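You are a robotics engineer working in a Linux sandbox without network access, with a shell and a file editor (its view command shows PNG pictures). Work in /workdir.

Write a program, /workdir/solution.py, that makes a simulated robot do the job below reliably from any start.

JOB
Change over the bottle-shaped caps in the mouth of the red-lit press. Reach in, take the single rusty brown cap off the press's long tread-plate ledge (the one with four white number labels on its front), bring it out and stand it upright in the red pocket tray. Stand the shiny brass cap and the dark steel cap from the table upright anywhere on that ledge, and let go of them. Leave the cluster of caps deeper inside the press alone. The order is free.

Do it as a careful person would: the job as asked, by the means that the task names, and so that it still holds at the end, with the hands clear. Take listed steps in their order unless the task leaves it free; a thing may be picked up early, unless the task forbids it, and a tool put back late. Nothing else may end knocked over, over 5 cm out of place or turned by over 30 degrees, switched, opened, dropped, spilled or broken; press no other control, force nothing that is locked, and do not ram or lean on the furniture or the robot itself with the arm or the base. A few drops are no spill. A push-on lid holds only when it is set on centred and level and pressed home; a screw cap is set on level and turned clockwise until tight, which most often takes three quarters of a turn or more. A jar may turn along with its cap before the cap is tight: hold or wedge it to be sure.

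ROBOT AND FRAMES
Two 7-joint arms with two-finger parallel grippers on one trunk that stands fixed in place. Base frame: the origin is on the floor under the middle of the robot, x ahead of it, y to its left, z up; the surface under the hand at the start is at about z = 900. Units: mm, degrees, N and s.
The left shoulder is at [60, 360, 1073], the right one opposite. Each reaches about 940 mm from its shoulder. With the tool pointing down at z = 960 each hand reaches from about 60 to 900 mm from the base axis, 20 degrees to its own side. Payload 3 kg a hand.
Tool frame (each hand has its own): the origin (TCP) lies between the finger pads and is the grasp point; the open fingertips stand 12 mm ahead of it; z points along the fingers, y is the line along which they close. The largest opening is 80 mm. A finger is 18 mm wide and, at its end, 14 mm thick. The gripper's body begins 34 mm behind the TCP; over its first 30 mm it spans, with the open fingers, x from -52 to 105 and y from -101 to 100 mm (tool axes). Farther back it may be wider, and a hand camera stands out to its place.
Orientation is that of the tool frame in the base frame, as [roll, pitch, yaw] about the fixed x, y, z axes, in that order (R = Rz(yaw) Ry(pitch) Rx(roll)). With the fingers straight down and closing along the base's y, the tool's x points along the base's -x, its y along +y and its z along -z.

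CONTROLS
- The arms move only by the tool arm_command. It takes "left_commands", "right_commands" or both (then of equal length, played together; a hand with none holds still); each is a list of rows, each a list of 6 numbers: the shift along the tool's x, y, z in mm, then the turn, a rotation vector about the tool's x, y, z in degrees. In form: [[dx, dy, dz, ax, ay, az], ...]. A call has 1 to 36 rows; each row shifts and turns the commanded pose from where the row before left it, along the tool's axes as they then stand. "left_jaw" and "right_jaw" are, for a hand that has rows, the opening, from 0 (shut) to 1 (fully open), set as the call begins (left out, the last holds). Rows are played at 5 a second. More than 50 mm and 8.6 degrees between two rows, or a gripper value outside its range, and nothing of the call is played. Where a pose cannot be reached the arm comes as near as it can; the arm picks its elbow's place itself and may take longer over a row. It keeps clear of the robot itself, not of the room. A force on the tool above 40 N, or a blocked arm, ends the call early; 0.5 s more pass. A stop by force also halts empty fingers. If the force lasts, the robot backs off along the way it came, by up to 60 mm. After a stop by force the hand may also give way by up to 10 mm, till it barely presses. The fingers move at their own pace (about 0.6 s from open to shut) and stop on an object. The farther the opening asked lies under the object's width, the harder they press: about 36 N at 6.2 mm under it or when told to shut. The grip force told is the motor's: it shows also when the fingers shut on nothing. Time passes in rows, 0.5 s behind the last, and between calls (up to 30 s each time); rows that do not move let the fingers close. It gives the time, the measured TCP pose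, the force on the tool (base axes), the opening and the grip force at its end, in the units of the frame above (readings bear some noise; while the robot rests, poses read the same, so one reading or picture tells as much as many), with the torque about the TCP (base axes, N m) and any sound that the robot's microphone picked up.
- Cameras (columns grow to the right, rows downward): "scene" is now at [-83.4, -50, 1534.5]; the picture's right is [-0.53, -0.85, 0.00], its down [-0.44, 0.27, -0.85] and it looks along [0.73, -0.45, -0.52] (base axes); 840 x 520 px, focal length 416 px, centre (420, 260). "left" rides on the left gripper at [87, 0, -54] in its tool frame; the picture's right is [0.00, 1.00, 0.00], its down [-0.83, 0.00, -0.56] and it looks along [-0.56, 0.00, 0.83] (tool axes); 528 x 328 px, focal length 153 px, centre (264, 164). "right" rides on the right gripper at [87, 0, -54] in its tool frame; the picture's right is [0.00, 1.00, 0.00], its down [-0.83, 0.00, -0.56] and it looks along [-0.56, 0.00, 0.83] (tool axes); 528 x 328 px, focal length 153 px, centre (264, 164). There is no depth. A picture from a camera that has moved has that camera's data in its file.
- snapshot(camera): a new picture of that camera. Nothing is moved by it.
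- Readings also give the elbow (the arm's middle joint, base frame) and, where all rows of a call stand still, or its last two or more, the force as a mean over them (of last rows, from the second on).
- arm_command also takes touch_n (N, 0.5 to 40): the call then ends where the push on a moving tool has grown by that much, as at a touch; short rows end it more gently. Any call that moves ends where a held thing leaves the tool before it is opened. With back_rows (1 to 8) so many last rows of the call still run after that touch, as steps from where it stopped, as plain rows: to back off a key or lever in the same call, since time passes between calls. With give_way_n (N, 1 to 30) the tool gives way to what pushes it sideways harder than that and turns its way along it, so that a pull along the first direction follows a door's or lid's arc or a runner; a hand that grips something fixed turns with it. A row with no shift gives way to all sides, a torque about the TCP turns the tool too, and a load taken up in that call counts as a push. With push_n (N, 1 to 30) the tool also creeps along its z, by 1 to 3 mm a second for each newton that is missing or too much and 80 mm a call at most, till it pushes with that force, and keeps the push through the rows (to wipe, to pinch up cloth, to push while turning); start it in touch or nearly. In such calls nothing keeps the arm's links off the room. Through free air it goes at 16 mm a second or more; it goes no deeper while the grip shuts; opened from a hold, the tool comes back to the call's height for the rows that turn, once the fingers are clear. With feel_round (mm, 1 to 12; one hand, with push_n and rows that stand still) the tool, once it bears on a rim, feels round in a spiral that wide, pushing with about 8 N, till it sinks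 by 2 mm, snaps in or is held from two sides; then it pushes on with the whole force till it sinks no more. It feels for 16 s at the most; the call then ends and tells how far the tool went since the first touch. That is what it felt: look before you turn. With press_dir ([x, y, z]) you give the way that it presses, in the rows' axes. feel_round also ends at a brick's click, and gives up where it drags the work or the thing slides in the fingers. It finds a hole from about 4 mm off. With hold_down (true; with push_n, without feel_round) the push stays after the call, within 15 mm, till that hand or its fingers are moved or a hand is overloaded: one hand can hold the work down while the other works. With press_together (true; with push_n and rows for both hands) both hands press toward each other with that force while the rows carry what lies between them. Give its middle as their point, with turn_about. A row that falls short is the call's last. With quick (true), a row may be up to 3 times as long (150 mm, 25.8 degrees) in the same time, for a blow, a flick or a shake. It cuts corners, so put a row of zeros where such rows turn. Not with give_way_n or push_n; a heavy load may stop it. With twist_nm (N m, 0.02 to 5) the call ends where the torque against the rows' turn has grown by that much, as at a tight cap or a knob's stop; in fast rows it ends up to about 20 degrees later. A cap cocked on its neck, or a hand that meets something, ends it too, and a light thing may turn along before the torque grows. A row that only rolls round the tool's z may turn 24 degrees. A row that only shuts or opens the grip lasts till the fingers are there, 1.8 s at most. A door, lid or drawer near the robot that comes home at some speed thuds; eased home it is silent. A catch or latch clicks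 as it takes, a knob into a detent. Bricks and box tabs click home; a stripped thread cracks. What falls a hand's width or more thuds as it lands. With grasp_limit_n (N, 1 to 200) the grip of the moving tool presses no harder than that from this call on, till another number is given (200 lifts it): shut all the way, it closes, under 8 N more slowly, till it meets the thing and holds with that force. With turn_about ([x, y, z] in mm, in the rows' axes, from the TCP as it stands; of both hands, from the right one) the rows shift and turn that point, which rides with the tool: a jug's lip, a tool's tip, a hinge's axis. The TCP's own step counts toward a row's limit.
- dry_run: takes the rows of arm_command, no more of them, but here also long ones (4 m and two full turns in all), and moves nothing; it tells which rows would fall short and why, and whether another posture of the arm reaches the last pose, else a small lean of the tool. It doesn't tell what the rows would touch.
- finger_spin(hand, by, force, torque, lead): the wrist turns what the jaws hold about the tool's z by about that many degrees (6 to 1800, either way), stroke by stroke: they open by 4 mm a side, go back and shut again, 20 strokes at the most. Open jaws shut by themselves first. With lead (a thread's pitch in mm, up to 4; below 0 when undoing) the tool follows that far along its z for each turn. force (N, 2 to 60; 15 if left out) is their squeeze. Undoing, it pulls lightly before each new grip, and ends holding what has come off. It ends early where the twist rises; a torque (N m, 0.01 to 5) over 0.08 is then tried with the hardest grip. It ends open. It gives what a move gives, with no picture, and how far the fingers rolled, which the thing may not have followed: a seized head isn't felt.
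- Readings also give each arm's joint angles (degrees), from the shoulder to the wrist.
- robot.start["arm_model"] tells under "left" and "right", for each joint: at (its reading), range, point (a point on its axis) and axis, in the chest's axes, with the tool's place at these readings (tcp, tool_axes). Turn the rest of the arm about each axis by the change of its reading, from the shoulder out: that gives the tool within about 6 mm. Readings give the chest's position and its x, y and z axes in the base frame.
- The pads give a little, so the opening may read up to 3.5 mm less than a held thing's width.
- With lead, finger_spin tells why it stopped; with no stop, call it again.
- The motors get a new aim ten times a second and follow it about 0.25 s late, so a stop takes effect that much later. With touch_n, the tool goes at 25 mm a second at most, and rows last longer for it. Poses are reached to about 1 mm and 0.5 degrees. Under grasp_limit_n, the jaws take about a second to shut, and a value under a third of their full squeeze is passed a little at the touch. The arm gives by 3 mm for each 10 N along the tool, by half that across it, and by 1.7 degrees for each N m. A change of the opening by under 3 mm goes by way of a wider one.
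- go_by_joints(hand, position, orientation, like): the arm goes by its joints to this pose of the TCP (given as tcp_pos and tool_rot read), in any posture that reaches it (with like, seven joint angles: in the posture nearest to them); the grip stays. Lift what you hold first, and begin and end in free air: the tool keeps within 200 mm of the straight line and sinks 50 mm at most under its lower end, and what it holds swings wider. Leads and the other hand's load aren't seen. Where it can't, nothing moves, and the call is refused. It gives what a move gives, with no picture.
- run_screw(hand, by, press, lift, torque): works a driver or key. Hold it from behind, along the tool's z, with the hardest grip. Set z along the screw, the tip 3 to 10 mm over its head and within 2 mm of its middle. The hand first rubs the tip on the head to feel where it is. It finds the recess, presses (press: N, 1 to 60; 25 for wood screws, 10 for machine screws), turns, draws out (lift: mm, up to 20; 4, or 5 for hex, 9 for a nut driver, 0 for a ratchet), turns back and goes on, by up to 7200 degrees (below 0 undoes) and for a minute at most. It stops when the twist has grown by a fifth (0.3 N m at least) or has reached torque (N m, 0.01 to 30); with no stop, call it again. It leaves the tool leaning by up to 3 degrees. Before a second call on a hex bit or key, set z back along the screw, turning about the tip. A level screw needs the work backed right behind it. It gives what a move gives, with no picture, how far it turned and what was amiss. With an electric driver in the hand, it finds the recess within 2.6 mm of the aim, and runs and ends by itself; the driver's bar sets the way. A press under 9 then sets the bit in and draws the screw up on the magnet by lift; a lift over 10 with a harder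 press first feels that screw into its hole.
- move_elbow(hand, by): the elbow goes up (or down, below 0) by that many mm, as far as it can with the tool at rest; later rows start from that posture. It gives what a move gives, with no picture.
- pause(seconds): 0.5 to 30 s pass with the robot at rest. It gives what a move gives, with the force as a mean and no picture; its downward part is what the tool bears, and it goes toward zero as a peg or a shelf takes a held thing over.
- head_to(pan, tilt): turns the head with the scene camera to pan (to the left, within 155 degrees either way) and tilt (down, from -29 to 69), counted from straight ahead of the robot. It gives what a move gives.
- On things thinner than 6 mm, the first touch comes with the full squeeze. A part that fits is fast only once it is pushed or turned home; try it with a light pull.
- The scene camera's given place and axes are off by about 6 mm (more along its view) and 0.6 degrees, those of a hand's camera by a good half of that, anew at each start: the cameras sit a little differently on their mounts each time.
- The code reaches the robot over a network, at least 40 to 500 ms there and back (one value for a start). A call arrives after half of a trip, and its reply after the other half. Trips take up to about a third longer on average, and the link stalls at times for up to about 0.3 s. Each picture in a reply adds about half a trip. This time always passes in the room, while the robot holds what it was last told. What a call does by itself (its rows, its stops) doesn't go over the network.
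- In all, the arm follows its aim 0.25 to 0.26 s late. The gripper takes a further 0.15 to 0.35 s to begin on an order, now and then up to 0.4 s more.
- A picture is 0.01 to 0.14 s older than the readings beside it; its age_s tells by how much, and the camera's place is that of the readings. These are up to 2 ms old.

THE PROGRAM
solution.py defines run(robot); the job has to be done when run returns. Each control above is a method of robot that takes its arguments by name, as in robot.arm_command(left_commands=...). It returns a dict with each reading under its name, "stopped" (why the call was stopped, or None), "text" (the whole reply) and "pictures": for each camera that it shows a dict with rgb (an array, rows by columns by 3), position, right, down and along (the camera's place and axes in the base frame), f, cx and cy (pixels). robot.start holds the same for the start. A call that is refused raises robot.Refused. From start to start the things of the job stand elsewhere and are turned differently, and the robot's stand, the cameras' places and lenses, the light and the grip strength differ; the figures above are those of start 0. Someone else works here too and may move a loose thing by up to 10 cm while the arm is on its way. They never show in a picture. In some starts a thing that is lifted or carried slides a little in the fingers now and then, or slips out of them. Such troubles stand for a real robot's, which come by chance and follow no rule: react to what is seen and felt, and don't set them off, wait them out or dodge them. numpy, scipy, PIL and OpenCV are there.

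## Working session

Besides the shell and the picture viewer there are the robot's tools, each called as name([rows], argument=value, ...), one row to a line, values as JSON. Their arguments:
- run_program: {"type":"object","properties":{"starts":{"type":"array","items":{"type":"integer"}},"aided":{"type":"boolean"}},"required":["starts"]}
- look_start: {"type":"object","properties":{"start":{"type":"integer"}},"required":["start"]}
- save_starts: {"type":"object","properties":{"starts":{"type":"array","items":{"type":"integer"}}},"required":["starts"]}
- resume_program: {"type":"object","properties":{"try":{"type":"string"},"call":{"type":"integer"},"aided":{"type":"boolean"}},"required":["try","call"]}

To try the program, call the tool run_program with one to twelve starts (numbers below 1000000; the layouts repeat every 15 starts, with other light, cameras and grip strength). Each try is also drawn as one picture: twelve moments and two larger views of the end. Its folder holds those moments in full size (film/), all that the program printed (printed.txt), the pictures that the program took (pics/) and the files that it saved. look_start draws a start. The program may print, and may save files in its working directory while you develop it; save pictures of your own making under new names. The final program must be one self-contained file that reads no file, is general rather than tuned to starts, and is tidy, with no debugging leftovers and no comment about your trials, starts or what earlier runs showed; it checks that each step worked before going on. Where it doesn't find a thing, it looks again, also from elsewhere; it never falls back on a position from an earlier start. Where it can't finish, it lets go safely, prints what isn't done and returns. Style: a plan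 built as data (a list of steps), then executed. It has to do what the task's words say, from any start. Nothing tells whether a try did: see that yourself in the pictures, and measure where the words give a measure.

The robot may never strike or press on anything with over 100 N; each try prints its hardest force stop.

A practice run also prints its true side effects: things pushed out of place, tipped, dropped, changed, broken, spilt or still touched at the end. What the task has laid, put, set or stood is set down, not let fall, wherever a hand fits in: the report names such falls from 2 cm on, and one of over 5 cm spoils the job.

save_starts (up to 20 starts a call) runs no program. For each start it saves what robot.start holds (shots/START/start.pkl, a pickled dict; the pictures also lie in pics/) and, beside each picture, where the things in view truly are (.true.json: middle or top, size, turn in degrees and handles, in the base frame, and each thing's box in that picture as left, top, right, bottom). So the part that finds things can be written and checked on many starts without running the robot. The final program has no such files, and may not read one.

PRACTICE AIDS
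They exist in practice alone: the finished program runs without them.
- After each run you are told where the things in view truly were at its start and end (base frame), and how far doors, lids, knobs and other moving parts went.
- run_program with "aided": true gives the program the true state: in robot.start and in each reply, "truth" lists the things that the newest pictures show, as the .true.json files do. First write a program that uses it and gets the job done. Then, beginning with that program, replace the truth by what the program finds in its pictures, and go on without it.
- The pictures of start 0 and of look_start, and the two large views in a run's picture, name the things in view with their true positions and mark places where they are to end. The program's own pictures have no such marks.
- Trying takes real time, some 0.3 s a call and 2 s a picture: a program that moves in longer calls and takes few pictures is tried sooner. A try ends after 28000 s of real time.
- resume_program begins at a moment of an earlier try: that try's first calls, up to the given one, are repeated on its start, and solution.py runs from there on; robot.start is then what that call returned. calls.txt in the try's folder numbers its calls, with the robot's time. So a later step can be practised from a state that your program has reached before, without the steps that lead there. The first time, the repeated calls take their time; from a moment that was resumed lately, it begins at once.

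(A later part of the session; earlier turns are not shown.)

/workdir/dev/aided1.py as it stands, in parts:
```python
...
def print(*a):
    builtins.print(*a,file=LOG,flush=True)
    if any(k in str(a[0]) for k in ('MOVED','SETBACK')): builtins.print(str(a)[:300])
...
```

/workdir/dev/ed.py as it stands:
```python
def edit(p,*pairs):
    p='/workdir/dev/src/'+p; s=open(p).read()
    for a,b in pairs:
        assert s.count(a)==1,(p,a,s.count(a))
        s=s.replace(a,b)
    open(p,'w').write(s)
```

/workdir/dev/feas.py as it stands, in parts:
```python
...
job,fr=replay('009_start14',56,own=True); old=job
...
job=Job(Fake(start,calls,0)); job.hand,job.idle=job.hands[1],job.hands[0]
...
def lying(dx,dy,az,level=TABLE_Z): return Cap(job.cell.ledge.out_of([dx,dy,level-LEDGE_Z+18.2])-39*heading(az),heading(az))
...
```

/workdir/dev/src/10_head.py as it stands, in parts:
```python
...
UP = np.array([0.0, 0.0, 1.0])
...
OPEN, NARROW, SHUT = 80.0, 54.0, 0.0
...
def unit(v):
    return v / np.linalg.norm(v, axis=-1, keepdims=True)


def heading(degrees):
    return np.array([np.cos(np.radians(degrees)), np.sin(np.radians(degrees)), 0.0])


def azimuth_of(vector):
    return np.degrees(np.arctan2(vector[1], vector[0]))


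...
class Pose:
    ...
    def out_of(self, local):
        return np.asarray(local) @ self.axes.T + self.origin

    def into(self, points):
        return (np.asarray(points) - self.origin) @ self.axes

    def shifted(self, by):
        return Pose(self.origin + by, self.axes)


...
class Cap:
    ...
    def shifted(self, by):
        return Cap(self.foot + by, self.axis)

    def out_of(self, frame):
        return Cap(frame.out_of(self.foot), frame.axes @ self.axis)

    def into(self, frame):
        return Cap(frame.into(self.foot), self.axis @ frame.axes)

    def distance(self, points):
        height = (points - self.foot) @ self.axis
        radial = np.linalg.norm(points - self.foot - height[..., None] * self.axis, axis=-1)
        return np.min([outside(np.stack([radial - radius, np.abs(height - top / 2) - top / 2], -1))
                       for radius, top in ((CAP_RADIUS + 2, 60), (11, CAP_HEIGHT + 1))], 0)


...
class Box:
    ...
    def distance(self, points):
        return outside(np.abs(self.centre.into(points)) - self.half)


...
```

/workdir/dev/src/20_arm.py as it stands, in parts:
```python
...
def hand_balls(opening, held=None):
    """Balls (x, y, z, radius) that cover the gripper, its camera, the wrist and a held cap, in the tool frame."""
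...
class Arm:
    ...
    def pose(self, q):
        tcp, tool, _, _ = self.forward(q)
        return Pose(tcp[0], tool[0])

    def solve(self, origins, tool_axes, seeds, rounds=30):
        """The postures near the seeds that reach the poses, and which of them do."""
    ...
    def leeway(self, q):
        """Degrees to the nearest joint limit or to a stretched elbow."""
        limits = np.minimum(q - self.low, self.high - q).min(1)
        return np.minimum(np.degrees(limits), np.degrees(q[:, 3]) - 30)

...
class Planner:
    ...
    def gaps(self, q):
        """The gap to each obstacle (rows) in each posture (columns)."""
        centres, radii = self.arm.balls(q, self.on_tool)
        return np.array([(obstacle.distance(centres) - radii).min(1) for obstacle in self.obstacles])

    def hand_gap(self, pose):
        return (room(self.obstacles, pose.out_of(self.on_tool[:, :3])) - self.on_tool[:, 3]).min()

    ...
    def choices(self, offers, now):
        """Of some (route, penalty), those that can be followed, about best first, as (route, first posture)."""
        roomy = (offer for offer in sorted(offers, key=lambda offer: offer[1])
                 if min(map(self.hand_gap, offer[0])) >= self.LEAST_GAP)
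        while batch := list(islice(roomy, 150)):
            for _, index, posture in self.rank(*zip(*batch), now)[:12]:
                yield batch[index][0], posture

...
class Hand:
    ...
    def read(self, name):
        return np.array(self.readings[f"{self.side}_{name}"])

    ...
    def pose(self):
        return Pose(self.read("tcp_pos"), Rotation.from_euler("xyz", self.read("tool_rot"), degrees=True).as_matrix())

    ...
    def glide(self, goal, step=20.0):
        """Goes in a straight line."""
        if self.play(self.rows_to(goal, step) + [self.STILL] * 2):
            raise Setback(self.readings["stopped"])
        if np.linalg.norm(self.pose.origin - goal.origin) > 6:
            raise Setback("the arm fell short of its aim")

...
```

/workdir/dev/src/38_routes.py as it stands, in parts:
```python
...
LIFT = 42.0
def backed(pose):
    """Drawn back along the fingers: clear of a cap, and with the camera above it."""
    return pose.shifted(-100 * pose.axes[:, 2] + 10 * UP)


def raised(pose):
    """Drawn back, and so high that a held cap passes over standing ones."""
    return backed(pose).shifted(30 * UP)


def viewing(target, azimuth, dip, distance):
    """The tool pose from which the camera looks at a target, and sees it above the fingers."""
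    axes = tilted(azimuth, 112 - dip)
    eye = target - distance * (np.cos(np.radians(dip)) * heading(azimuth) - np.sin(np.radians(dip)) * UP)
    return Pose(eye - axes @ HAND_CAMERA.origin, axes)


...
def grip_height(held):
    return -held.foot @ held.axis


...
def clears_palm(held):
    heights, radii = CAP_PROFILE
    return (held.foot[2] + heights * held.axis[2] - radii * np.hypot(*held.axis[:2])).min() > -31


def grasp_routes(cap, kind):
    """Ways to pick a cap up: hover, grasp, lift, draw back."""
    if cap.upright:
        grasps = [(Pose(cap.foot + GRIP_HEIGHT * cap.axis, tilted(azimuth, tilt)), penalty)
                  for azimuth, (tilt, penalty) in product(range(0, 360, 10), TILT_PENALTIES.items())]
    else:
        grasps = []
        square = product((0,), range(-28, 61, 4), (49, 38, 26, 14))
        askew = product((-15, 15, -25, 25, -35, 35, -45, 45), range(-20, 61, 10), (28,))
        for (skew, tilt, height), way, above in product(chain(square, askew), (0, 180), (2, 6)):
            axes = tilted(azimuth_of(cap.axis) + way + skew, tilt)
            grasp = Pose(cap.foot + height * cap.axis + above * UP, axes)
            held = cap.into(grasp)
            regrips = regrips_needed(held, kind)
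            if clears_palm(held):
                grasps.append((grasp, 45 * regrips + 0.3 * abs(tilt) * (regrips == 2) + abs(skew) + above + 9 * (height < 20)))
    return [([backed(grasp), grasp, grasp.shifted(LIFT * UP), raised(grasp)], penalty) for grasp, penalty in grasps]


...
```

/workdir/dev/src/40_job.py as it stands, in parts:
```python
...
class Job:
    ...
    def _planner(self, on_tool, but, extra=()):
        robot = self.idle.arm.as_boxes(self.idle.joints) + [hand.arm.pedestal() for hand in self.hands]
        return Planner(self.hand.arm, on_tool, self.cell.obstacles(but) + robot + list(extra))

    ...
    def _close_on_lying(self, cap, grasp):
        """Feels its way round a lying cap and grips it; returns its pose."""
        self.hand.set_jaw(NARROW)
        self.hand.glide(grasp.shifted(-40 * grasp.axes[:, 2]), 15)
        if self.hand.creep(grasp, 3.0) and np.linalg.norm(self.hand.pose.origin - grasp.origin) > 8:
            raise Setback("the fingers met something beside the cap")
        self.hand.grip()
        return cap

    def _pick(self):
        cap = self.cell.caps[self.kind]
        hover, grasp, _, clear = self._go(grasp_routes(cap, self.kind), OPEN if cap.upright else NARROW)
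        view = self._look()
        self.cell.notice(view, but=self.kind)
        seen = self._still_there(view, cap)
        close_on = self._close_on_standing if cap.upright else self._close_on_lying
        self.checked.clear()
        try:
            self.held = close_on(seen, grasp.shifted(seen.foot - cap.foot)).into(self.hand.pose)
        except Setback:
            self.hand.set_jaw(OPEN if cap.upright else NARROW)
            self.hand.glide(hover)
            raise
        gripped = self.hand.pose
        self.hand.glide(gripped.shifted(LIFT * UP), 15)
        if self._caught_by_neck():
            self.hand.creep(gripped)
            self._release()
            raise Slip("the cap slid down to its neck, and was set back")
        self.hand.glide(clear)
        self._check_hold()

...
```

```bash
cd /workdir/dev; cat src/30_view.py src/32_ledge.py
```

```text
# ---------------------------------------------------------------- pictures

class View:
    """A picture, its camera, and what of it the gripper hides.

    mount is the camera's error on its mount: a shift and a turn in the camera's own axes.
    grey is the colour in which the camera shows the table.
    """

    def __init__(self, picture, opening=None, mount=np.zeros(6), grey=np.full(3, 110.0)):
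        self.grey = grey
        self.rgb = np.asarray(picture["rgb"], np.float32)[..., :3]
        axes = np.column_stack([picture["right"], picture["down"], picture["along"]])
        self.nominal = Pose(np.array(picture["position"], float), Rotation.from_matrix(axes).as_matrix())
        self.focal = picture["f"]
        self.centre = np.array([picture["cx"], picture["cy"]]) - 0.5
        self.remount(mount)
        self.clear = np.ones(self.rgb.shape[:2], np.float32)
        self.murky = np.zeros_like(self.clear)
        if opening is not None:
            self.hide_gripper(opening)

    def remount(self, mount):
        self.mount = np.array(mount)
        turn = Rotation.from_rotvec(mount[3:], degrees=True).as_matrix()
        self.camera = Pose(self.nominal.out_of(mount[:3]), self.nominal.axes @ turn)

    def hide_gripper(self, opening):
        tool = Pose(self.nominal.out_of(HAND_CAMERA.into(np.zeros(3))), self.nominal.axes @ HAND_CAMERA.axes.T)
        margin = 1.0 if self.mount.any() else 4.0
        for side in (-1, 1):
            for sections in zip(FINGER, FINGER[1:]):
                self.hide(tool.out_of([(x * (wide + margin), side * (opening / 2 + y), z)
                                       for z, inner, outer, wide in sections
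                                       for x in (-1, 1) for y in (inner - margin, outer + margin)]))
        palm_edge = self.project(tool.out_of([31 + margin, 0, -40]))[1]
        self.clear[int(palm_edge):] = 0

    def hide(self, points):
        cv2.fillConvexPoly(self.clear, cv2.convexHull(np.round(self.project(points)).astype(np.int32)), 0)

    def mark_press(self, ledge):
        """Marks as murky what lies behind the ledge: the inside of the press has the colours of caps."""
        pixels = np.moveaxis(np.indices(self.clear.shape)[::-1], 0, -1)
        level = LEDGE_Z if self.camera.origin[2] > LEDGE_Z else TABLE_Z
        self.murky = np.float32(ledge.into(self.on_level(pixels, level))[..., 0] > LEDGE_HALF[0] + 4)

    def project(self, points):
        """Pixels of points; those behind the camera land far outside the picture."""
        local = self.camera.into(points)
        depth = local[..., 2:]
        return np.where(depth > 1, self.centre + self.focal * local[..., :2] / np.maximum(depth, 1), -1e4)

    def rays(self, pixels):
        flat = (np.asarray(pixels, float) - self.centre) / self.focal
        return np.concatenate([flat, np.ones_like(flat[..., :1])], -1) @ self.camera.axes.T

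    def on_level(self, pixels, z):
        rays = self.rays(pixels)
        return self.camera.origin + rays * (z - self.camera.origin[2]) / np.minimum(rays[..., 2:], -1e-3)

    def shows(self, points):
        return sample(self.clear, self.project(points)) > 0.99


def sample(image, pixels):
    """The image's values at fractional pixels; zero outside it."""
    coordinates = np.moveaxis(pixels[..., ::-1], -1, 0)
    if image.ndim == 2:
        return map_coordinates(image, coordinates, order=1, prefilter=False)
    return np.stack([sample(layer, pixels) for layer in np.moveaxis(image, -1, 0)], -1)


def blur(image, sigma):
    return cv2.GaussianBlur(image, (0, 0), sigma)


def ramp(values, zero, one):
    return np.clip((values - zero) / (one - zero), 0, 1)


def level_grid(middle, reach, step, z):
    """Points of a level square, indexed by x and y."""
    ticks = np.arange(-reach, reach + step / 2, step)
    x, y = np.meshgrid(middle[0] + ticks, middle[1] + ticks, indexing="ij")
    return np.stack([x, y, np.full_like(x, z)], -1)


def rectangle(middle, half, z, spacing, inset):
    """Points along the sides of a level rectangle, with the sides' directions."""
    points, directions = [], []
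    for along, across in ((0, 1), (1, 0)):
        run = half[along] - inset
        for side in (-1, 1):
            for offset in np.linspace(-run, run, int(2 * run / spacing) + 1):
                point = np.array([*middle, z], float)
                point[along] += offset
                point[across] += side * half[across]
                points.append(point)
                directions.append(np.eye(3)[along])
    return np.array(points), np.array(directions)


def trace_lines(view, response, points, directions, reach):
    """Where a response peaks across model lines: the pixels, the lines' normals, and which were found."""
    pixels = view.project(points)
    along = unit(view.project(points + directions) - pixels + 1e-9)
    normals = along[:, ::-1] * [1, -1]
    offsets = np.arange(-reach, reach + 0.01, 0.25)
    probes = pixels[:, None] + normals[:, None] * offsets[:, None]
    values = np.mean([response(probes + slide * along[:, None], normals[:, None]) for slide in (-1, 0, 1)], 0)
    best = np.argmax(values, 1)
    weights = np.maximum(values - 0.5 * values.max(1, keepdims=True), 0)
    weights *= np.abs(offsets - offsets[best][:, None]) < 1.6
    centres = weights @ offsets / (weights.sum(1) + 1e-9)
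    found = (best > 0) & (best < len(offsets) - 1) & (values.max(1) > 0.04) & (sample(view.clear, probes).min(1) > 0.99)
    return pixels + normals * centres[:, None], normals, found


def robust_fit(residuals, start, spread, noise=0.3):
    """Least squares that ignores stray residuals; spread is how far each value may be expected from zero."""
    values = np.array(start, float)
    for width in (8, 5, 3, 2, 2):
        now = residuals(values) / noise
        slopes = np.column_stack([(residuals(values + 0.01 * e) / noise - now) / 0.01 for e in np.eye(len(values))])
        weighted = slopes / (1 + (now[:, None] / width) ** 2)
        values -= np.linalg.solve(weighted.T @ slopes + np.diag(spread ** -2.0), weighted.T @ now + values / spread ** 2)
    return values


def line_errors(view, frame, traced):
    points, pixels, normals = traced
    return ((view.project(frame.out_of(points)) - pixels) * normals).sum(1)


def nudged(pose, change):
    return Pose(pose.origin + [change[0], change[1], 0], about_z(change[2]) @ pose.axes)


def refit(view, frame, traced):
    """A level frame, shifted and turned so that its lines fall on the traced ones."""
    spread = np.array([9.0, 9.0, 5.0])
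    return nudged(frame, robust_fit(lambda v: line_errors(view, nudged(frame, v), traced), np.zeros(3), spread))


# -------------------------------------------------------------------- tray

TRAY_RIMS = [np.vstack(part) for part in zip(*[rectangle(pocket, POCKET_HALF, POCKET_RIM, 4, 4) for pocket in POCKETS])]
MOUNT_SPREAD = np.array([4.0, 4.0, 6.0, 0.6, 0.6, 0.6])


def redness(view):
    """1 on the tray's red, 0 on the grey table."""
    red, green, blue = np.moveaxis(blur(view.rgb, 0.8) + 4, -1, 0)
    return ramp(np.log(red / np.maximum(green, blue)), 0.3, 0.55)


def spot_tray(view):
    """The rough place of the red tray in a picture from afar, or None."""
    grid = level_grid((400, 0), 1000, 5, TABLE_Z + 15)[120:270]
    pixels = view.project(grid)
    red = (sample(redness(view) * view.clear, pixels) > 0.5).astype(np.uint8)
    red = cv2.morphologyEx(red, cv2.MORPH_OPEN, np.ones((5, 5), np.uint8))
    count, labels, stats, _ = cv2.connectedComponentsWithStats(red)
    detail = sample(np.abs(blur(view.rgb[..., 0], 0.7) - blur(view.rgb[..., 0], 2.5)) / (view.rgb[..., 0] + 20), pixels)
    blobs = [labels == k for k in range(1, count) if 350 < stats[k, cv2.CC_STAT_AREA] < 2200]
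    blobs = [blob for blob in blobs if detail[blob].mean() > 0.04]
    if not blobs:
        return None
    middle = grid[max(blobs, key=np.sum)].mean(0)
    return Pose.level(middle[0], middle[1], TABLE_Z, 0)


def match_tray(view, near):
    """The tray's pose to a few mm, from the pattern of its rims within reach of a place, or None."""
    step, size = 2.0, 70
    grid = level_grid(near.origin, 290, step, TABLE_Z + POCKET_RIM)
    pixels = view.project(grid)
    red, clear = sample(redness(view), pixels), sample(view.clear, pixels) > 0.99
    bright = np.log(sample(view.rgb[..., 0], pixels) + 8)
    ridges = np.clip(blur(bright, 0.7) - blur(bright, 2.0), -0.15, 0.15) * red * clear
    paint = (red - 0.5) * clear
    patch = level_grid((0, 0), size * step, step, 0)
    best = (-np.inf, None)
    for yaw in np.arange(-90, 90, 3.0):
        local = np.abs(patch @ about_z(yaw))[..., :2]
        off_rim = np.min([np.abs(np.abs(local - pocket).max(-1) - POCKET_HALF[0]) for pocket in POCKETS], 0)
        rims = np.exp(-(off_rim / 2.5) ** 2)
        inside = (local < TRAY_BODY_HALF).all(-1)
        score = (cv2.matchTemplate(np.float32(ridges), np.float32(rims / rims.sum() / 0.15), cv2.TM_CCORR)
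                 + cv2.matchTemplate(np.float32(paint), np.float32(inside / inside.sum()), cv2.TM_CCORR))
        row, column = np.unravel_index(np.argmax(score), score.shape)
        if score[row, column] > best[0]:
            best = (score[row, column], Pose.level(*grid[row + size, column + size, :2], TABLE_Z, yaw))
    return best[1] if best[0] > 0.2 else None


def trace_rims(view, tray, reach):
    bright = np.log(blur(view.rgb @ np.float32([0.6, 0.3, 0.1]), 0.5) + 8)

    def ridge(pixels, normals):
        flanks = sample(bright, pixels + 2 * normals) + sample(bright, pixels - 2 * normals)
        return sample(bright, pixels) - flanks / 2

    points, directions = TRAY_RIMS
    pixels, normals, found = trace_lines(view, ridge, tray.out_of(points), directions @ tray.axes.T, reach)
    return points[found], pixels[found], normals[found]


def find_tray(view, near):
    """The tray's exact pose in a hand picture, or None."""
    tray = match_tray(view, near)
    if tray is None:
        return None
    for reach in (4, 2.5):
        traced = trace_rims(view, tray, reach)
        tray = refit(view, tray, traced)
    tolerance = 0.7 if view.mount.any() else 2.0
    return tray if np.sum(np.abs(line_errors(view, tray, traced)) < tolerance) > 60 else None


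def calibrate(sightings):
    """From (view, tray) pairs seen from different sides: the camera's mount error, the tray, and the misfit in pixels."""
    for view, _ in sightings:
        view.remount(np.zeros(6))
    traces = [(view, trace_rims(view, tray, 4)) for view, tray in sightings]
    tray, values = sightings[-1][1], np.zeros(9)

    def errors(trial):
        moved = nudged(tray, trial[6:])
        for view, _ in traces:
            view.remount(trial[:6])
        return np.concatenate([line_errors(view, moved, traced) for view, traced in traces])

    for (view, traced), (_, seen) in zip(traces, sightings):
        if abs(seen.yaw - tray.yaw) > 90:
            traced[0][:, :2] *= -1
    for _ in range(2):
        values = robust_fit(errors, values, np.r_[MOUNT_SPREAD, 20, 20, 5])
        errors(values)
        traces = [(view, trace_rims(view, nudged(tray, values[6:]), 2.5)) for view, _ in traces]
    tray = nudged(tray, values[6:])
    return values[:6], tray, max(np.median(np.abs(line_errors(view, tray, traced))) for view, traced in traces)


def table_grey(view, near):
    """The colour in which a camera shows the bare table."""
    points = level_grid(near, 200, 8, TABLE_Z)
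    colours = sample(view.rgb, view.project(points[view.shows(points)]))
    return np.median(colours[np.ptp(np.log(colours + 4), axis=1) < 0.27], 0)


# ------------------------------------------------------------------- ledge

LABELS = np.array([(-75.0, y, -17.5) for y in (447.0, 152.0, -127.0, -414.0)])
LABEL_HALF = np.array([0.0, 63.5, 27.5])


def whiteness(view):
    """Brightness, with the writing on the labels wiped out."""
    return np.log(cv2.morphologyEx(blur(view.rgb.min(-1), 0.6), cv2.MORPH_CLOSE, np.ones((5, 5))) + 8)


def match_ledge(view, x_range, y_range, least_labels):
    """The ledge's rough pose from the row of white labels on its front, or None."""
    white = whiteness(view) * view.clear
    inside = [(0, y, z) for y in (-50, 0, 50) for z in (-15, 15)]
    beside = [(0, y, z) for y in (-77, 77) for z in (-15, 15)]
    probes = LABELS[:, None] + np.array(inside + beside)
    x, y = np.meshgrid(np.arange(*x_range, 10.0), np.arange(*y_range, 10.0))
    origins = np.column_stack([x.ravel(), y.ravel(), np.full(x.size, LEDGE_Z)])
    best = (0, None)
    for yaw in np.arange(-15, 16, 3.0):
        values = sample(white, view.project(origins[:, None, None] + probes @ about_z(yaw).T))
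        contrast = np.clip(values[..., :6].min(-1) - values[..., 6:].mean(-1), 0, 0.7) * (values.min(-1) > 1)
        score = contrast.sum(1) * ((contrast > 0.3).sum(1) >= least_labels)
        if score.max() > best[0]:
            best = (score.max(), Pose.level(*origins[np.argmax(score)], yaw))
    return best[1]


def find_ledge(view, near):
    """The ledge's exact pose in a hand picture, or None."""
    x, y, _ = near.origin
    ledge = match_ledge(view, (x - 100, x + 100), (y - 100, y + 100), 2)
    if ledge is None:
        return None
    white = whiteness(view)

    def edge(pixels, normals):
        return np.abs(sample(white, pixels + normals) - sample(white, pixels - normals))

    flat, directions = rectangle((0, 0), LABEL_HALF[1:], 0, 10, 8)
    points = (LABELS[:, None] + np.roll(flat, 1, 1)).reshape(-1, 3)
    directions = np.tile(np.roll(directions, 1, 1), (len(LABELS), 1))
    for reach in (5, 3):
        pixels, normals, found = trace_lines(view, edge, ledge.out_of(points), directions @ ledge.axes.T, reach)
        traced = points[found], pixels[found], normals[found]
        ledge = refit(view, ledge, traced)
    return ledge if np.sum(np.abs(line_errors(view, ledge, traced)) < 1.5) > 30 else None
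```

```bash
cd /workdir/dev; cat src/34_caps.py; cat rp.py lg.py drops.py pics.py build.sh devwrap.py
```

```text
# -------------------------------------------------------------------- caps

CAP_PROFILE = np.array([(0, 18.2), (50, 18.2), (54, 17), (58, 14.5), (61, 11), (62.5, 9), (64, 9), (64.5, 7), (78, 7)]).T
CAP_PARTS = [(4.0, 63.0), (62.0, 78.0)]
# How far inside the outlines of body and neck their colour ends; the steel cap's neck is bare, bright metal.
COLOUR_INSETS = {"rusty": (0.0, 0.0), "brass": (0.5, 0.5), "steel": (1.5, -1.0)}
BORE_RADIUS = 2.6
NECK_RADIUS = 7.0

# The ways in which a cap's pose may be varied in a fit: shifts and turns, by columns.
SLIDES = np.eye(6)[:, :2]
SLIDES_AND_SWIVELS = np.eye(6)[:, [0, 1, 5]]
MOVES_FREELY = np.eye(6)


def tints(view):
    """Red over green, green over blue, and brightness, as logarithms and against the table's grey."""
    red, green, blue = np.moveaxis(np.log((blur(view.rgb, 0.7) + 4) / (view.grey + 4)), -1, 0)
    return red - green, green - blue, green


def cap_colour(view, kind, height):
    """For each pixel, from 0 to 1, how much it has that cap's colour in the light at a height."""
    red, yellow, bright = tints(view)
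    if kind == "rusty":
        return (ramp(yellow - 0.08 * red, 0.11, 0.19) * ramp(red - yellow, -0.08, 0.0)
                * ramp(red, 1.1, 0.9) * ramp(yellow, 0.8, 0.7) * ramp(bright, -0.15, -0.35))
    if kind == "brass":
        return ramp(yellow - 0.3 * red, 0.22, 0.42) * ramp(yellow - 0.4 * red, 1.3, 1.1) * ramp(red, -0.15, -0.05)
    reddest = 1.3 if height > LEDGE_Z - 50 else 0.4
    return (ramp(yellow - 0.1 * red, 0.11, 0.19) * ramp(yellow, 0.45, 0.38)
            * ramp(red, -0.22, -0.12) * ramp(red, reddest, reddest - 0.2) * ramp(bright, -0.15, -0.35))


def varied(cap, twist):
    axis = Rotation.from_rotvec(twist[3:], degrees=True).apply(cap.axis)
    return Cap(cap.middle + twist[:3] - axis * CAP_HEIGHT / 2, axis)


class Patch:
    """Rays of a view through a square around a place, and how much of a cap's colour each one meets."""

    def __init__(self, view, kind, middle, reach=66.0, step=3.0):
        self.eye, self.bare_neck = view.camera.origin, kind == "steel"
        self.insets = np.array(COLOUR_INSETS[kind])[:, None]
        ahead = unit(middle - self.eye)
        right = unit(np.cross(view.camera.axes[:, 1], ahead))
        points = middle + level_grid((0, 0), reach, step, 0)[..., :2] @ [right, np.cross(ahead, right)]
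        colour = sample(cap_colour(view, kind, middle[2]), view.project(points))
        if not self.bare_neck:
            colour = cv2.morphologyEx(colour, cv2.MORPH_CLOSE, cv2.getStructuringElement(cv2.MORPH_ELLIPSE, (5, 5)))
        shown = view.shows(points)
        self.rays, self.colour = unit(points[shown] - self.eye), colour[shown]
        self.trust = 1 - 0.75 * sample(view.murky, view.project(points[shown]))

    def expected(self, cap, softness):
        """The colour that each ray would meet on this cap, with a soft outline."""
        eye = self.eye - cap.foot
        ranges = (self.rays @ (cap.middle - self.eye))[:, None] + np.linspace(-42, 42, 29)
        height = eye @ cap.axis + ranges * (self.rays @ cap.axis)[:, None]
        radial = np.sqrt(np.abs(eye @ eye + ranges * (ranges + 2 * (self.rays @ eye)[:, None]) - height ** 2))
        beside = radial - np.interp(height, *CAP_PROFILE)
        gaps = [np.maximum(beside, np.maximum(low - height, height - high)).min(1) for low, high in CAP_PARTS]
        body, neck = 0.5 - 0.5 * np.tanh((np.array(gaps) + self.insets) / softness)
        if not self.bare_neck:
            return np.maximum(body, neck)
        return body * (1 - neck) if eye @ cap.axis > CAP_HEIGHT else body

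    def errors(self, cap, softness):
        """Colour that is missing within the cap's outline, and (below zero) colour that is found outside it."""
        errors = self.expected(cap, softness) - self.colour
        return np.where(errors > 0, errors, errors * self.trust)

    def agreement(self, cap):
        """1 where the cap's outline holds all of the colour and nothing else."""
        expected = self.expected(cap, 1.0)
        both = np.minimum(expected, self.colour)
        return 2 * both.sum() / ((expected + both + self.trust * (self.colour - both)).sum() + 5)


def fit_cap(patches, cap, freedoms, softnesses=(8, 6, 4, 3, 2, 1.5, 1.5)):
    """The cap's pose that best explains the patches, and the poorest agreement among them."""
    def errors(trial, softness):
        return np.concatenate([patch.errors(trial, softness) for patch in patches])

    for softness in softnesses:
        now = errors(cap, softness)
        slopes = np.column_stack([(errors(varied(cap, 0.3 * way), softness) - now) / 0.3 for way in freedoms.T])
        weighted = slopes * np.where(now > 0, 0.5, 1.0)[:, None]
        change = np.linalg.solve(weighted.T @ slopes + 2e-3 * np.eye(freedoms.shape[1]), weighted.T @ now)
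        cap = varied(cap, -freedoms @ change)
    return cap, min(patch.agreement(cap) for patch in patches)


def blobs(colour):
    """The middle pixels and areas of the spots of a colour."""
    count, _, stats, middles = cv2.connectedComponentsWithStats(np.uint8(blur(colour, 1.5) > 0.5))
    return [(middles[k], stats[k, cv2.CC_STAT_AREA]) for k in range(1, count)]


def resting_caps(view, kind, level, space):
    """The caps that may stand or lie at a level, inside a space, as (cap, agreement)."""
    found, colour = [], cap_colour(view, kind, level)
    for pixel, area in blobs(colour * view.clear * (1 - view.murky)):
        middle = view.on_level(pixel, level + 25)
        local = view.camera.into(middle)
        size = area * local[2] ** 3 / np.linalg.norm(local) / view.focal ** 2
        if space.distance(middle) > 0 or not 200 < size < 4500:
            continue
        patches = [Patch(view, kind, middle, step=4.0)]
        found.append(fit_cap(patches, Cap(view.on_level(pixel, level + 34) - 34 * UP, UP), SLIDES))
        lying = view.on_level(pixel, level + CAP_RADIUS)
        guess = max((Cap(lying - 32 * heading(yaw), heading(yaw)) for yaw in range(0, 360, 20)), key=patches[0].agreement)
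        found += [fit_cap(patches, start, SLIDES_AND_SWIVELS) for start in (guess, Cap(guess.top, -guess.axis))]
    return found


def cap_from_views(views, kind, near):
    """The pose, however it leans, of a cap that was seen from several sides, and the agreement."""
    patches = [Patch(view, kind, near.middle) for view in views]
    axes = [near.axis, -near.axis, UP] + [unit(heading(yaw) + 0.3 * UP) for yaw in range(0, 360, 90)]
    starts = [Cap(near.middle - axis * CAP_HEIGHT / 2, axis) for axis in axes]
    best, _ = max((fit_cap(patches, start, MOVES_FREELY) for start in starts), key=lambda fit: fit[1])
    return fit_cap([Patch(view, kind, best.middle, step=2.0) for view in views], best, MOVES_FREELY, (3, 2, 1.5, 1.5))


def find_top(view, cap, sideways, lengthways=0.0):
    """The middle of a cap's top face, seen from close above, by the rims of its bore and neck; or None.

    It is looked for within so many mm of where cap has it, across and along the line of sight.
    """
    bright = np.log(blur(view.rgb.mean(-1), 0.5) + 8)
    top = cap.top
    sight = unit(top - view.camera.origin)
    across = unit(np.cross(cap.axis, view.camera.axes[:, 1]))
    face = np.array([across, np.cross(cap.axis, across)])
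    spokes = np.array([heading(angle)[:2] for angle in range(0, 360, 15)]) @ face

    def step_at(tops, radius):
        inner, outer = (sample(bright, view.project(tops[:, None] + spokes * (radius + d))) for d in (-0.45, 0.45))
        return np.tanh((outer - inner) / 0.25)

    for reach, depth, step in ((sideways, lengthways, 0.5), (0.6, 0.0, 0.1)):
        flat = level_grid((0, 0), reach, step, 0)[..., :2].reshape(-1, 2) @ face
        tops = np.vstack([top + flat + sight * d for d in np.arange(0, depth + 1, 5.0)])
        bore, rim = step_at(tops, BORE_RADIUS).mean(1), np.abs(step_at(tops, NECK_RADIUS)).mean(1)
        best = np.argmax(bore + rim)
        top = tops[best]
    if bore[best] < 0.6 or rim[best] < 0.4:
        return None
    sight = top - view.camera.origin
    return top - sight * ((top - cap.top) @ cap.axis) / (sight @ cap.axis)


def held_cap(view, kind, tool, before):
    """Where a cap sits in the fingers, given where it sat before (both in the tool frame); or None."""
    cap = before.out_of(tool)
    top = find_top(view, cap, 4)
    if top is not None and abs((top - cap.top) @ np.cross(tool.axes[:, 1], cap.axis)) < 1.8:
        return cap.shifted(top - cap.top).into(tool)
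    top = find_top(view, cap, 16, 20)
    if top is None:
        return None
    patch = Patch(view, kind, cap.foot + 50 * cap.axis, 40, 1.5)
    sight = unit(top - view.camera.origin)
    axes = Rotation.from_rotvec(np.outer(np.arange(-39, 40, 3), tool.axes[:, 1]), degrees=True).apply(cap.axis)
    slid = [Cap(top + sight * depth - axis * CAP_HEIGHT, axis) for depth in range(-4, 29, 2) for axis in axes]
    return max(slid, key=patch.agreement).into(tool)


class Clutter:
    """The green things on the table (a sponge, another tray), mapped as an obstacle."""
    REACH, STEP = 900.0, 6.0

    def __init__(self, middle):
        self.grid = level_grid(middle, self.REACH, self.STEP, TABLE_Z + 20)
        self.taken = np.zeros(self.grid.shape[:2], np.uint8)
        self.nearest = np.full(self.taken.shape, self.REACH)

    def update(self, view):
        red, yellow, bright = tints(view)
        green = (red < -0.2) & (yellow > 0.12) & (bright < 0.25)
        bare = (np.abs(red) < 0.1) & (np.abs(yellow) < 0.08)
        seen = view.shows(self.grid) & (unit(view.camera.origin - self.grid)[..., 2] > 0.55)
        for colour, taken in ((bare, 0), (green, 1)):
            cells = np.uint8(sample(np.float32(colour), view.project(self.grid)) > 0.5)
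            self.taken[seen & (cv2.morphologyEx(cells, cv2.MORPH_OPEN, np.ones((3, 3))) > 0)] = taken
        if self.taken.any():
            self.nearest = distance_transform_edt(1 - self.taken) * self.STEP

    def distance(self, points):
        cells = np.clip((points - self.grid[0, 0])[..., :2] / self.STEP, 0, len(self.grid) - 1)
        beside, above = sample(self.nearest, cells[..., ::-1]), points[..., 2] - TABLE_Z - TRAY_HEIGHT
        return np.where(beside > 0, np.hypot(beside, np.maximum(above, 0)), above)


exec(open('/workdir/dev/off.py').read())
class Stop(BaseException): pass
class Fake:
    class Refused(Exception): pass
    def __init__(s,start,calls,upto): s.start,s.calls,s.upto,s.n=start,calls,upto,0
    def __getattr__(s,name):
        def call(**kw):
            if s.n>=s.upto or s.n>=len(s.calls): raise Stop()
            c=s.calls[s.n]; s.n+=1
            if c[0]!=name: print('DIVERGED at',s.n,name,c[0]); raise Stop()
            if c[2]=='refused': raise s.Refused()
            return c[2]
        return call
def loadcalls(d): return pickle.load(open('/workdir/runs/'+d+'/calls.pkl','rb'))
def replay(d,upto,own=False):
    """replays first upto calls; returns job, frames at the stop"""
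    start,calls=loadcalls(d)
    r=Fake(start,calls,upto)
    fn=run
    if own:
        g={'__name__':'sol'}; import types; m=types.ModuleType('sol'); sys.modules['sol']=m
        exec(compile(open('/workdir/runs/'+d+'/solution.py').read(),'sol','exec'),m.__dict__); fn=m._run
    try: fn(r)
    except Stop as e:
        tb=e.__traceback__; fr={}
        while tb: fr[tb.tb_frame.f_code.co_name]=tb.tb_frame.f_locals; tb=tb.tb_next
        return [v for k,v in fr.items() if 'job' in v][0]['job'],fr
def snaps(d):
    """(call number, stack, entry for mkview/toolpose/truecaps)"""
    start,calls=loadcalls(d); last=start; out=[]
    for n,(name,kw,o,st) in enumerate(calls,1):
        if o=='refused': continue
        if 'right_tcp_pos' in o: last=o
        if name=='snapshot': out.append((n,st,dict(pictures=o['pictures'],readings=last,truth=o.get('truth',[]))))
    return out
import sys,pickle,numpy as np
d=sys.argv[1]; a=int(sys.argv[2]); b=int(sys.argv[3]); want=sys.argv[4] if len(sys.argv)>4 else ''
start,calls=pickle.load(open('/workdir/runs/'+d+'/calls.pkl','rb'))
for n,(name,kw,o,st) in enumerate(calls,1):
    if not a<=n<=b or name=='pause': continue
    st=[x.strip('_') for x in st if x not in('play','run','_run','carry_out','<genexpr>','<module>','swing','_go','_look','move_cap','_look_from','_put','_put_on_level')][:3]
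    if o=='refused': print(n,'REFUSED',st); continue
    side=kw.get('hand') or kw.get('camera') or ('left' if 'left_commands' in kw else 'right')
    if name=='snapshot':
        T=[(t['name'][:5],[int(x) for x in t['centre']],t.get('tilt'),t.get('yaw')) for t in o.get('truth',[]) if t['name'] in('rusty cap','brass master cap','stock steel cap') and want in t['name'] and not (t['centre'][0]>1000 and t['centre'][2]<1100)]
        print(n,'SNAP','<'.join(st),*T if want else '')
    else: print(n,name[:3],'<'.join(st),[int(x) for x in o.get(side+'_tcp_pos',[])],o.get(side+'_grip_width',''),(o.get('stopped') or '')[:20])
exec(open('/workdir/dev/rp.py').read())
def axes_of(t):
    if t['tilt']<3: return UP
    s=np.sin(np.radians(t['tilt'])); return s*heading(t['yaw']+90)+np.cos(np.radians(t['tilt']))*UP
for d in sys.argv[1:]:
    start,calls=loadcalls(d); T={}; print(d); cur=None; ld=trueledge(start['truth']); last=start; lost=None
    for n,(name,kw,o,st) in enumerate(calls,1):
        if o=='refused': continue
        if 'right_tcp_pos' in o: last=o
        for t in o.get('truth',[]):
            if t['name'] in NAMES.values() and not (t['centre'][0]>1000 and t['centre'][2]<1100):
                T[t['name']]=t
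                if lost==t['name']: print('       landed at ledge+',(t['centre']-ld.origin).round()[:2],'z',t['centre'][2],'tilt',t['tilt'],'yaw',t['yaw']); lost=None
                if cur and cur[2]==t['name']:
                    s=cur[0]; tool=Pose(np.array(last[s+'_tcp_pos']),Rotation.from_euler('xyz',last[s+'_tool_rot'],degrees=True).as_matrix())
                    m=tool.into(t['centre'])
                    if np.linalg.norm(m-cur[3])>3.5: print(f'[slid@{n}',(m-cur[3]).round(),'tilt',t['tilt'],end='] '); cur[3]=m
        for s in('left','right'):
            if kw.get(s+'_jaw')==0.0 and not cur:
                tool=Pose(np.array(o[s+'_tcp_pos']),Rotation.from_euler('xyz',o[s+'_tool_rot'],degrees=True).as_matrix())
                t=min(T.values(),key=lambda t:np.linalg.norm(tool.origin-t['centre']))
                cur=[s,o['clock'],t['name'],tool.into(t['centre'])]
                print(' ',n,t['name'][:5],'tilt',t['tilt'],'mid',cur[3].round(),'tooltilt',round(np.degrees(np.arccos(-tool.axes[2,2]))),'w',o[s+'_grip_width'],end=' -> ')
        if cur and cur[0]+'_grip_width' in o:
            if o[cur[0]+'_grip_width']<8: print('LOST %.1fs'%(o['clock']-cur[1]),name[:3],'at ledge+',(o[cur[0]+'_tcp_pos']-ld.origin).round()); lost=cur[2]; cur=None
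            elif kw.get(cur[0]+'_jaw')==1.0: print('released %.0fs'%(o['clock']-cur[1]),'z',round(o[cur[0]+'_tcp_pos'][2])); cur=None
exec(open('/workdir/dev/rp.py').read())
ims=[]; S=None
for a in sys.argv[1:]:
    if '_' in a: S={n:e for n,_,e in snaps(a)}; continue
    n=min(k for k in S if k>=int(a))
    im=np.array(list(S[n]['pictures'].values())[0]['rgb'])[...,:3].copy(); cv2.putText(im,str(n),(3,14),0,0.5,(0,255,255),1); ims.append(im)
mont(ims,2 if len(ims)<=4 else 3,'/tmp/a.png',1 if len(ims)<=4 else 0.85)
#!/bin/bash
cd /workdir/dev
python - "$@" <<'P'
import sys,glob
s="\n\n\n".join(open(f).read().strip("\n") for f in sorted(glob.glob('src/*.py')))+"\n"
if len(sys.argv)>1: s+=open('devwrap.py').read()
compile(s,'solution.py','exec'); open('/workdir/solution.py','w').write(s); print(len(s.splitlines()),'lines')
P


# ---- development wrapper: records every call
import pickle as _pickle, time as _time, traceback as _tb
_run = run
class _Proxy:
    def __init__(s, robot): s.r = robot; s.start = robot.start; s.Refused = robot.Refused; s.calls = []; s.log = open('log.txt', 'w'); s.clock = 0
    def __getattr__(s, name):
        def call(**kw):
            import sys
            f = sys._getframe(1); st = []
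            while f and len(st) < 7: st.append(f.f_code.co_name); f = f.f_back
            try: o = getattr(s.r, name)(**kw)
            except s.r.Refused as e:
                s.calls.append((name, kw, 'refused', st)); print(len(s.calls), name, 'REFUSED', e, file=s.log, flush=True); raise
            s.calls.append((name, kw, o, st)); s.clock = o.get('clock', s.clock)
            side = kw.get('hand') or kw.get('camera') or ('left' if 'left_commands' in kw else 'right')
            print(len(s.calls), s.clock, name, '<'.join(x for x in st if x not in ('play', 'run', 'carry_out', '<genexpr>', '<module>')), o.get(side + '_tcp_pos', ''), o.get(side + '_grip_width', ''), o.get('stopped') or '', file=s.log, flush=True)
            return o
        return call
def run(robot):
    p = _Proxy(robot); t = _time.process_time()
    try: _run(p)
    finally:
        _pickle.dump((robot.start, p.calls), open('calls.pkl', 'wb')); print('cpu', round(_time.process_time() - t), 'clock', p.clock)
```

```bash
cd /workdir/dev; cat > t15.py <<'E'
exec(open('/workdir/dev/feas.py').read().split("if __name__")[0])
for dx,az in [(-20,0),(-20,180),(30,0),(-20,90)]:
    cap=lying(dx,-191,az); job.cell.caps['steel']=cap
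    pl=job._planner(hand_balls(NARROW),'steel')
    R=grasp_routes(cap,'steel')
    g=np.array([[pl.hand_gap(p) for p in r] for r,_ in R])
    print(dx,az,len(R),'ok per pose',(g>=3).sum(0),'all',(g>=3).all(1).sum(), 'grasp+hover',(g[:,:2]>=3).all(1).sum())
    ok=[k for k in range(len(R)) if g[k,1]>=3]
    for k in ok[:6]:
        r=R[k][0]; z=r[1].axes[:,2]; print('   az',round(azimuth_of(z)),'tilt',round(np.degrees(np.arccos(-z[2]))),g[k].round(),R[k][1], 'h',round(grip_height(cap.into(r[1]))))
    if not ok:
        k=np.argmax(g[:,1]); r=R[k][0]; z=r[1].axes[:,2]; print('   best az',round(azimuth_of(z)),'tilt',round(np.degrees(np.arccos(-z[2]))),g[k].round())
        for o in pl.obstacles:
            d=o.distance(r[1].out_of(pl.on_tool[:,:3]))-pl.on_tool[:,3]
            if d.min()<3: print('     ',getattr(o,'centre',None) and o.centre.origin,pl.on_tool[d.argmin()],d.min())
E
python t15.py
```

```text
-20 0 526 ok per pose [26 56 44 16] all 4 grasp+hover 10
   az 0 tilt 28 [  5.   5. -17.  -8.] 109.4 h 14
   az 0 tilt 28 [  4.   6. -19.  -8.] 113.4 h 14
   az 0 tilt 28 [-23.   6. -17. -51.] 109.4 h 14
   az 0 tilt 28 [-27.   6. -19. -47.] 113.4 h 14
   az 0 tilt 32 [-23.   6. -16. -51.] 101.6 h 26
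   az 0 tilt 32 [-27.   8. -19. -47.] 105.6 h 26
-20 180 526 ok per pose [ 5 17 11  4] all 1 grasp+hover 2
   az 0 tilt 32 [-23.   6. -18. -51.] 101.6 h 49
   az 0 tilt 32 [-27.   5. -21. -47.] 105.6 h 49
   az 0 tilt 36 [-22.   6.  -9. -49.] 102.8 h 49
   az 0 tilt 36 [-26.  10. -12. -48.] 106.8 h 49
   az 0 tilt 40 [-20.   6.   0. -36.] 104.0 h 49
   az 0 tilt 40 [-24.  10.  -3. -36.] 108.0 h 49
30 0 526 ok per pose [1 3 8 0] all 0 grasp+hover 0
   az 0 tilt 52 [ -9.   6.   7. -36.] 116.6 h 14
   az 0 tilt 52 [-13.   7.   6. -36.] 120.6 h 14
   az 0 tilt 56 [ -8.   7.  14. -24.] 121.8 h 14
-20 90 526 ok per pose [1 3 2 0] all 0 grasp+hover 0
   az 45 tilt 50 [-11.   6.  -1. -35.] 152.0 h 28
   az 45 tilt 50 [-15.   6.  -3. -35.] 156.0 h 28
   az -45 tilt 50 [-15.   6.  -3. -35.] 156.0 h 28
```

```bash
cd /workdir/dev; cat > /tmp/e.py <<'E'
exec(open('/workdir/dev/ed.py').read())
edit('38_routes.py',
('''def viewing(target''','''def ducked(pose):
    """Drawn back almost level, so as to come out from under the ledge."""
    return pose.shifted(-170 * heading(azimuth_of(pose.axes[:, 2])) + 30 * UP)


def viewing(target'''),
('''            if clears_palm(held):
                grasps.append((grasp, 45 * regrips + 0.3 * abs(tilt) * (regrips == 2) + abs(skew) + above + 9 * (height < 20)))
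    return [([backed(grasp), grasp, grasp.shifted(LIFT * UP), raised(grasp)], penalty) for grasp, penalty in grasps]
''','''            penalty = 45 * regrips + 0.3 * abs(tilt) * (regrips == 2) + abs(skew) + above + 9 * (height < 20)
            if clears_palm(held):
                grasps.append((grasp, penalty))
    high = [([backed(grasp), grasp, grasp.shifted(LIFT * UP), raised(grasp)], penalty) for grasp, penalty in grasps]
    low = [([ducked(grasp), grasp, grasp.shifted(12 * UP), ducked(grasp)], penalty + 70)
           for grasp, penalty in grasps if grasp.axes[2, 0] > 0.45]
    return high + low
'''))
edit('40_job.py',
('''        self.hand.glide(grasp.shifted(-40 * grasp.axes[:, 2]), 15)
''','''        self.hand.glide(grasp.shifted(45 * unit(self.hand.pose.origin - grasp.origin)), 15)
'''),
('hover, grasp, _, clear = self._go','hover, grasp, lifted, clear = self._go'),
('self.hand.glide(gripped.shifted(LIFT * UP), 15)','self.hand.glide(gripped.shifted(lifted.origin - grasp.origin), 15)'))
E
python /tmp/e.py; ./build.sh dev; (python feas.py '[(-20,-191,900),(30,-191,900)]' & python feas.py '[(-70,-191,900),(5,100,900)]'; wait)
```

```text
1645 lines
by the sponge n 2.1957175731658936
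(array([580.57, -58.72, 920.2 ]), array([522.9 , -94.76, 920.2 ]), array([-0.,  0., -1.]))
-20 -191 900 2 2 s s s 0 0 0 - s s 2 view True
by the sponge n 2.2163329124450684
(array([580.57, -58.72, 920.2 ]), array([522.9 , -94.76, 920.2 ]), array([-0.,  0., -1.]))
-70 -191 900 2 2 2 s 0 0 0 0 0 s 2 2 view True
30 -191 900 - - - - - - - - - - - - view True
48.070756912231445
5 100 900 2 2 s - - - 0 0 - - s s view True
52.35535526275635
```

```bash
cd /workdir/dev; cat > t15.py <<'E'
exec(open('/workdir/dev/feas.py').read().split("if __name__")[0])
print(job.cell.ledge.origin, job.hand.arm.shoulder)
for dx,az in [(30,0),(30,180),(30,90),(5,120),(-20,240)]:
    cap=lying(dx,-191,az); job.cell.caps['steel']=cap
    pl=job._planner(hand_balls(NARROW),'steel')
    R=grasp_routes(cap,'steel')
    g=np.array([[pl.hand_gap(p) for p in r] for r,_ in R])
    print(dx,az,len(R),'ok per pose',(g>=3).sum(0),'all',(g>=3).all(1).sum(), 'grasp+hover',(g[:,:2]>=3).all(1).sum())
    ok=[k for k in range(len(R)) if g[k].min()>=3]
    ch=list(pl.choices(R,job.hand.joints)); print('  choices',len(ch))
    for k in ok[:4]:
        r=R[k][0]; z=r[1].axes[:,2]; print('   az',round(azimuth_of(z)),'tilt',round(np.degrees(np.arccos(-z[2]))),g[k].round(),R[k][1], 'h',round(grip_height(cap.into(r[1]))))
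        q,re=pl.arm.solve(np.tile(r[1].origin,(24,1)),np.tile(r[1].axes,(24,1,1)),pl.SEEDS); print('     reached',re.sum(),'leeway',pl.arm.leeway(q[re]).round(),'gaps',pl.gaps(q[re]).min(0).round() if re.any() else '')
    if not ok:
        k=np.argmax(g.min(1)); r=R[k][0]; z=r[1].axes[:,2]; print('   best az',round(azimuth_of(z)),'tilt',round(np.degrees(np.arccos(-z[2]))),g[k].round())
        for p in r:
          for o in pl.obstacles:
            d=o.distance(p.out_of(pl.on_tool[:,:3]))-pl.on_tool[:,3]
            if d.min()<3: print('     ',getattr(o,'centre',None) and o.centre.origin,pl.on_tool[d.argmin()],d.min())
E
python t15.py
```

```text
[ 853.8   -49.76 1166.  ] [  60.  -359.9 1072.9]
30 0 678 ok per pose [93  6 16 92] all 3 grasp+hover 3
  choices 0
   az 0 tilt 52 [26.  6.  7. 26.] 186.6 h 14
     reached 21 leeway [21. 44.  8. 37. 48. 21. 22. 22.  3. 27. 12. 29.  6. 21. 11.  3.  3. 22. 22. 10. 46.] gaps [  3. -20.   2. -23. -18.   3.   6.   6.   3. -21. -43. -23. -45.   4.   6. -44.   3.   6.   6.   6. -19.]
   az 0 tilt 52 [29.  7.  7. 29.] 190.6 h 14
     reached 21 leeway [22. 44.  8. 37. 48. 22. 23. 22.  3. 27. 12. 29.  6. 21. 11.  3.  3. 22. 22. 11. 46.] gaps [  7. -20.   6. -22. -18.   7.   7.   7.   7. -20. -43. -21. -45.   6.   7. -44.   7.   7.   7.   7. -19.]
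   az 0 tilt 56 [20.  7. 14. 20.] 191.8 h 14
     reached 22 leeway [15. 44. 14.  6. 38. 47. 15. 11. 14.  3. 29. 22. 33.  3. 16.  3.  3.  3. 13. 14.  3. 46.] gaps [ -1. -18. -10.   2. -22. -15.  -2. -12.   7.  -9. -28. -27. -26. -30.  -9.  -9. -30.  -9.   5.   4.  -9. -17.]
30 180 678 ok per pose [60  0  4 60] all 0 grasp+hover 0
  choices 0
   best az 0 tilt 60 [23.  3.  6. 23.]
      [753.8  -49.85 870.  ] [-40. -89. -50.  12.] 2.5589838486224608
30 90 678 ok per pose [21  0  0 21] all 0 grasp+hover 0
  choices 0
   best az 45 tilt 60 [  2. -38. -38. -28.]
      [ 853.29  -39.76 1138.  ] [ 87.   0. -56.  24.] 2.4557898707537333
      [753.8  -49.85 870.  ] [-40. -89. -50.  12.] -1.4410161513775392
      [1126.23   30.48 1008.  ] [ 24.  89. -50.  12.] -37.71433450748435
      [1146.3  -49.5 1055.5] [ 24.  89. -50.  12.] 2.2856654925154487
      [ 853.29  -39.76 1138.  ] [   0.    0. -235.   55.] -6.364074152267428
      [1126.23   30.48 1008.  ] [ 24.  89. -50.  12.] -37.71433450748435
      [1146.3  -49.5 1055.5] [ 24.  89. -50.  12.] 2.2856654925154487
      [ 853.29  -39.76 1138.  ] [ 87.   0. -56.  24.] -27.544210129246267
5 120 678 ok per pose [35  0  0 35] all 0 grasp+hover 0
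  choices 0
   best az -15 tilt 50 [40. -2. -2. 40.]
      [1126.23   30.48 1008.  ] [ 87.   0. -56.  24.] -2.0688566335411167
      [1126.23   30.48 1008.  ] [ 87.   0. -56.  24.] -2.0688566335411167
-20 240 678 ok per pose [44 10  5 44] all 4 grasp+hover 5
  choices 0
   az 25 tilt 40 [31.  6.  4. 31.] 209.0 h 28
     reached 20 leeway [ 3. 39. 43. 43. 43.  3. 21.  9.  3.  8. 11.  3.  3.  4. 27.  9. 10. 13.  8.  3.] gaps [6. 6. 6. 6. 6. 6. 6. 6. 6. 6. 6. 6. 6. 6. 6. 6. 6. 6. 6. 6.]
   az 15 tilt 40 [23.  6.  6. 23.] 219.0 h 28
     reached 16 leeway [ 3. 43. 37. 43. 47. 23. 36. 34.  4. 42.  3. 16.  3. 32. 36. 15.] gaps [6. 6. 6. 6. 6. 6. 6. 6. 6. 6. 6. 6. 6. 6. 6. 6.]
   az 15 tilt 40 [27.  6.  6. 27.] 223.0 h 28
     reached 16 leeway [ 3. 43. 37. 44. 47. 23. 36. 33.  5. 42.  3. 16.  3. 32. 37. 15.] gaps [6. 6. 6. 6. 6. 6. 6. 6. 6. 6. 6. 6. 6. 6. 6. 6.]
   az 15 tilt 50 [16. 10. 22. 16.] 226.0 h 28
     reached 22 leeway [21. 29. 16.  3. 13. 35. 21. 21. 21.  3. 14.  3.  5. 21.  3.  3.  9. 21. 21. 21.  3.  3.] gaps [ 10.  -3.  10.  10. -41.  -4.  10.  10.  10.  10. -40. -37. -37.  10.  10.  10. -41.  10.  10.  10.  10.  10.]
```

```bash
cd /workdir/dev; python lg.py 009_start4 60 110 steel | grep SNAP; python pics.py 009_start4 67 70 74 77 80 83 86 89 92
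```

```text
67 SNAP search<locate ('stock', [830, -291, 918], 90, 80.0)
70 SNAP search<locate ('stock', [830, -291, 918], 90, 80.0)
73 SNAP search<locate ('stock', [830, -291, 918], 90, 80.0)
77 SNAP search<locate ('stock', [830, -291, 918], 90, 80.0)
80 SNAP search<locate ('stock', [830, -291, 918], 90, 80.0)
83 SNAP search<locate ('stock', [830, -291, 918], 90, 80.0)
88 SNAP search<locate ('stock', [830, -291, 918], 90, 80.0)
91 SNAP search<locate ('stock', [830, -291, 918], 90, 80.0)
94 SNAP search<locate ('stock', [830, -291, 918], 90, 80.0)
98 SNAP search<locate ('stock', [830, -291, 918], 90, 80.0)
102 SNAP search<locate ('stock', [830, -291, 918], 90, 80.0)
105 SNAP search<locate ('stock', [830, -291, 918], 90, 80.0)
109 SNAP search<locate ('stock', [830, -291, 918], 90, 80.0)
```

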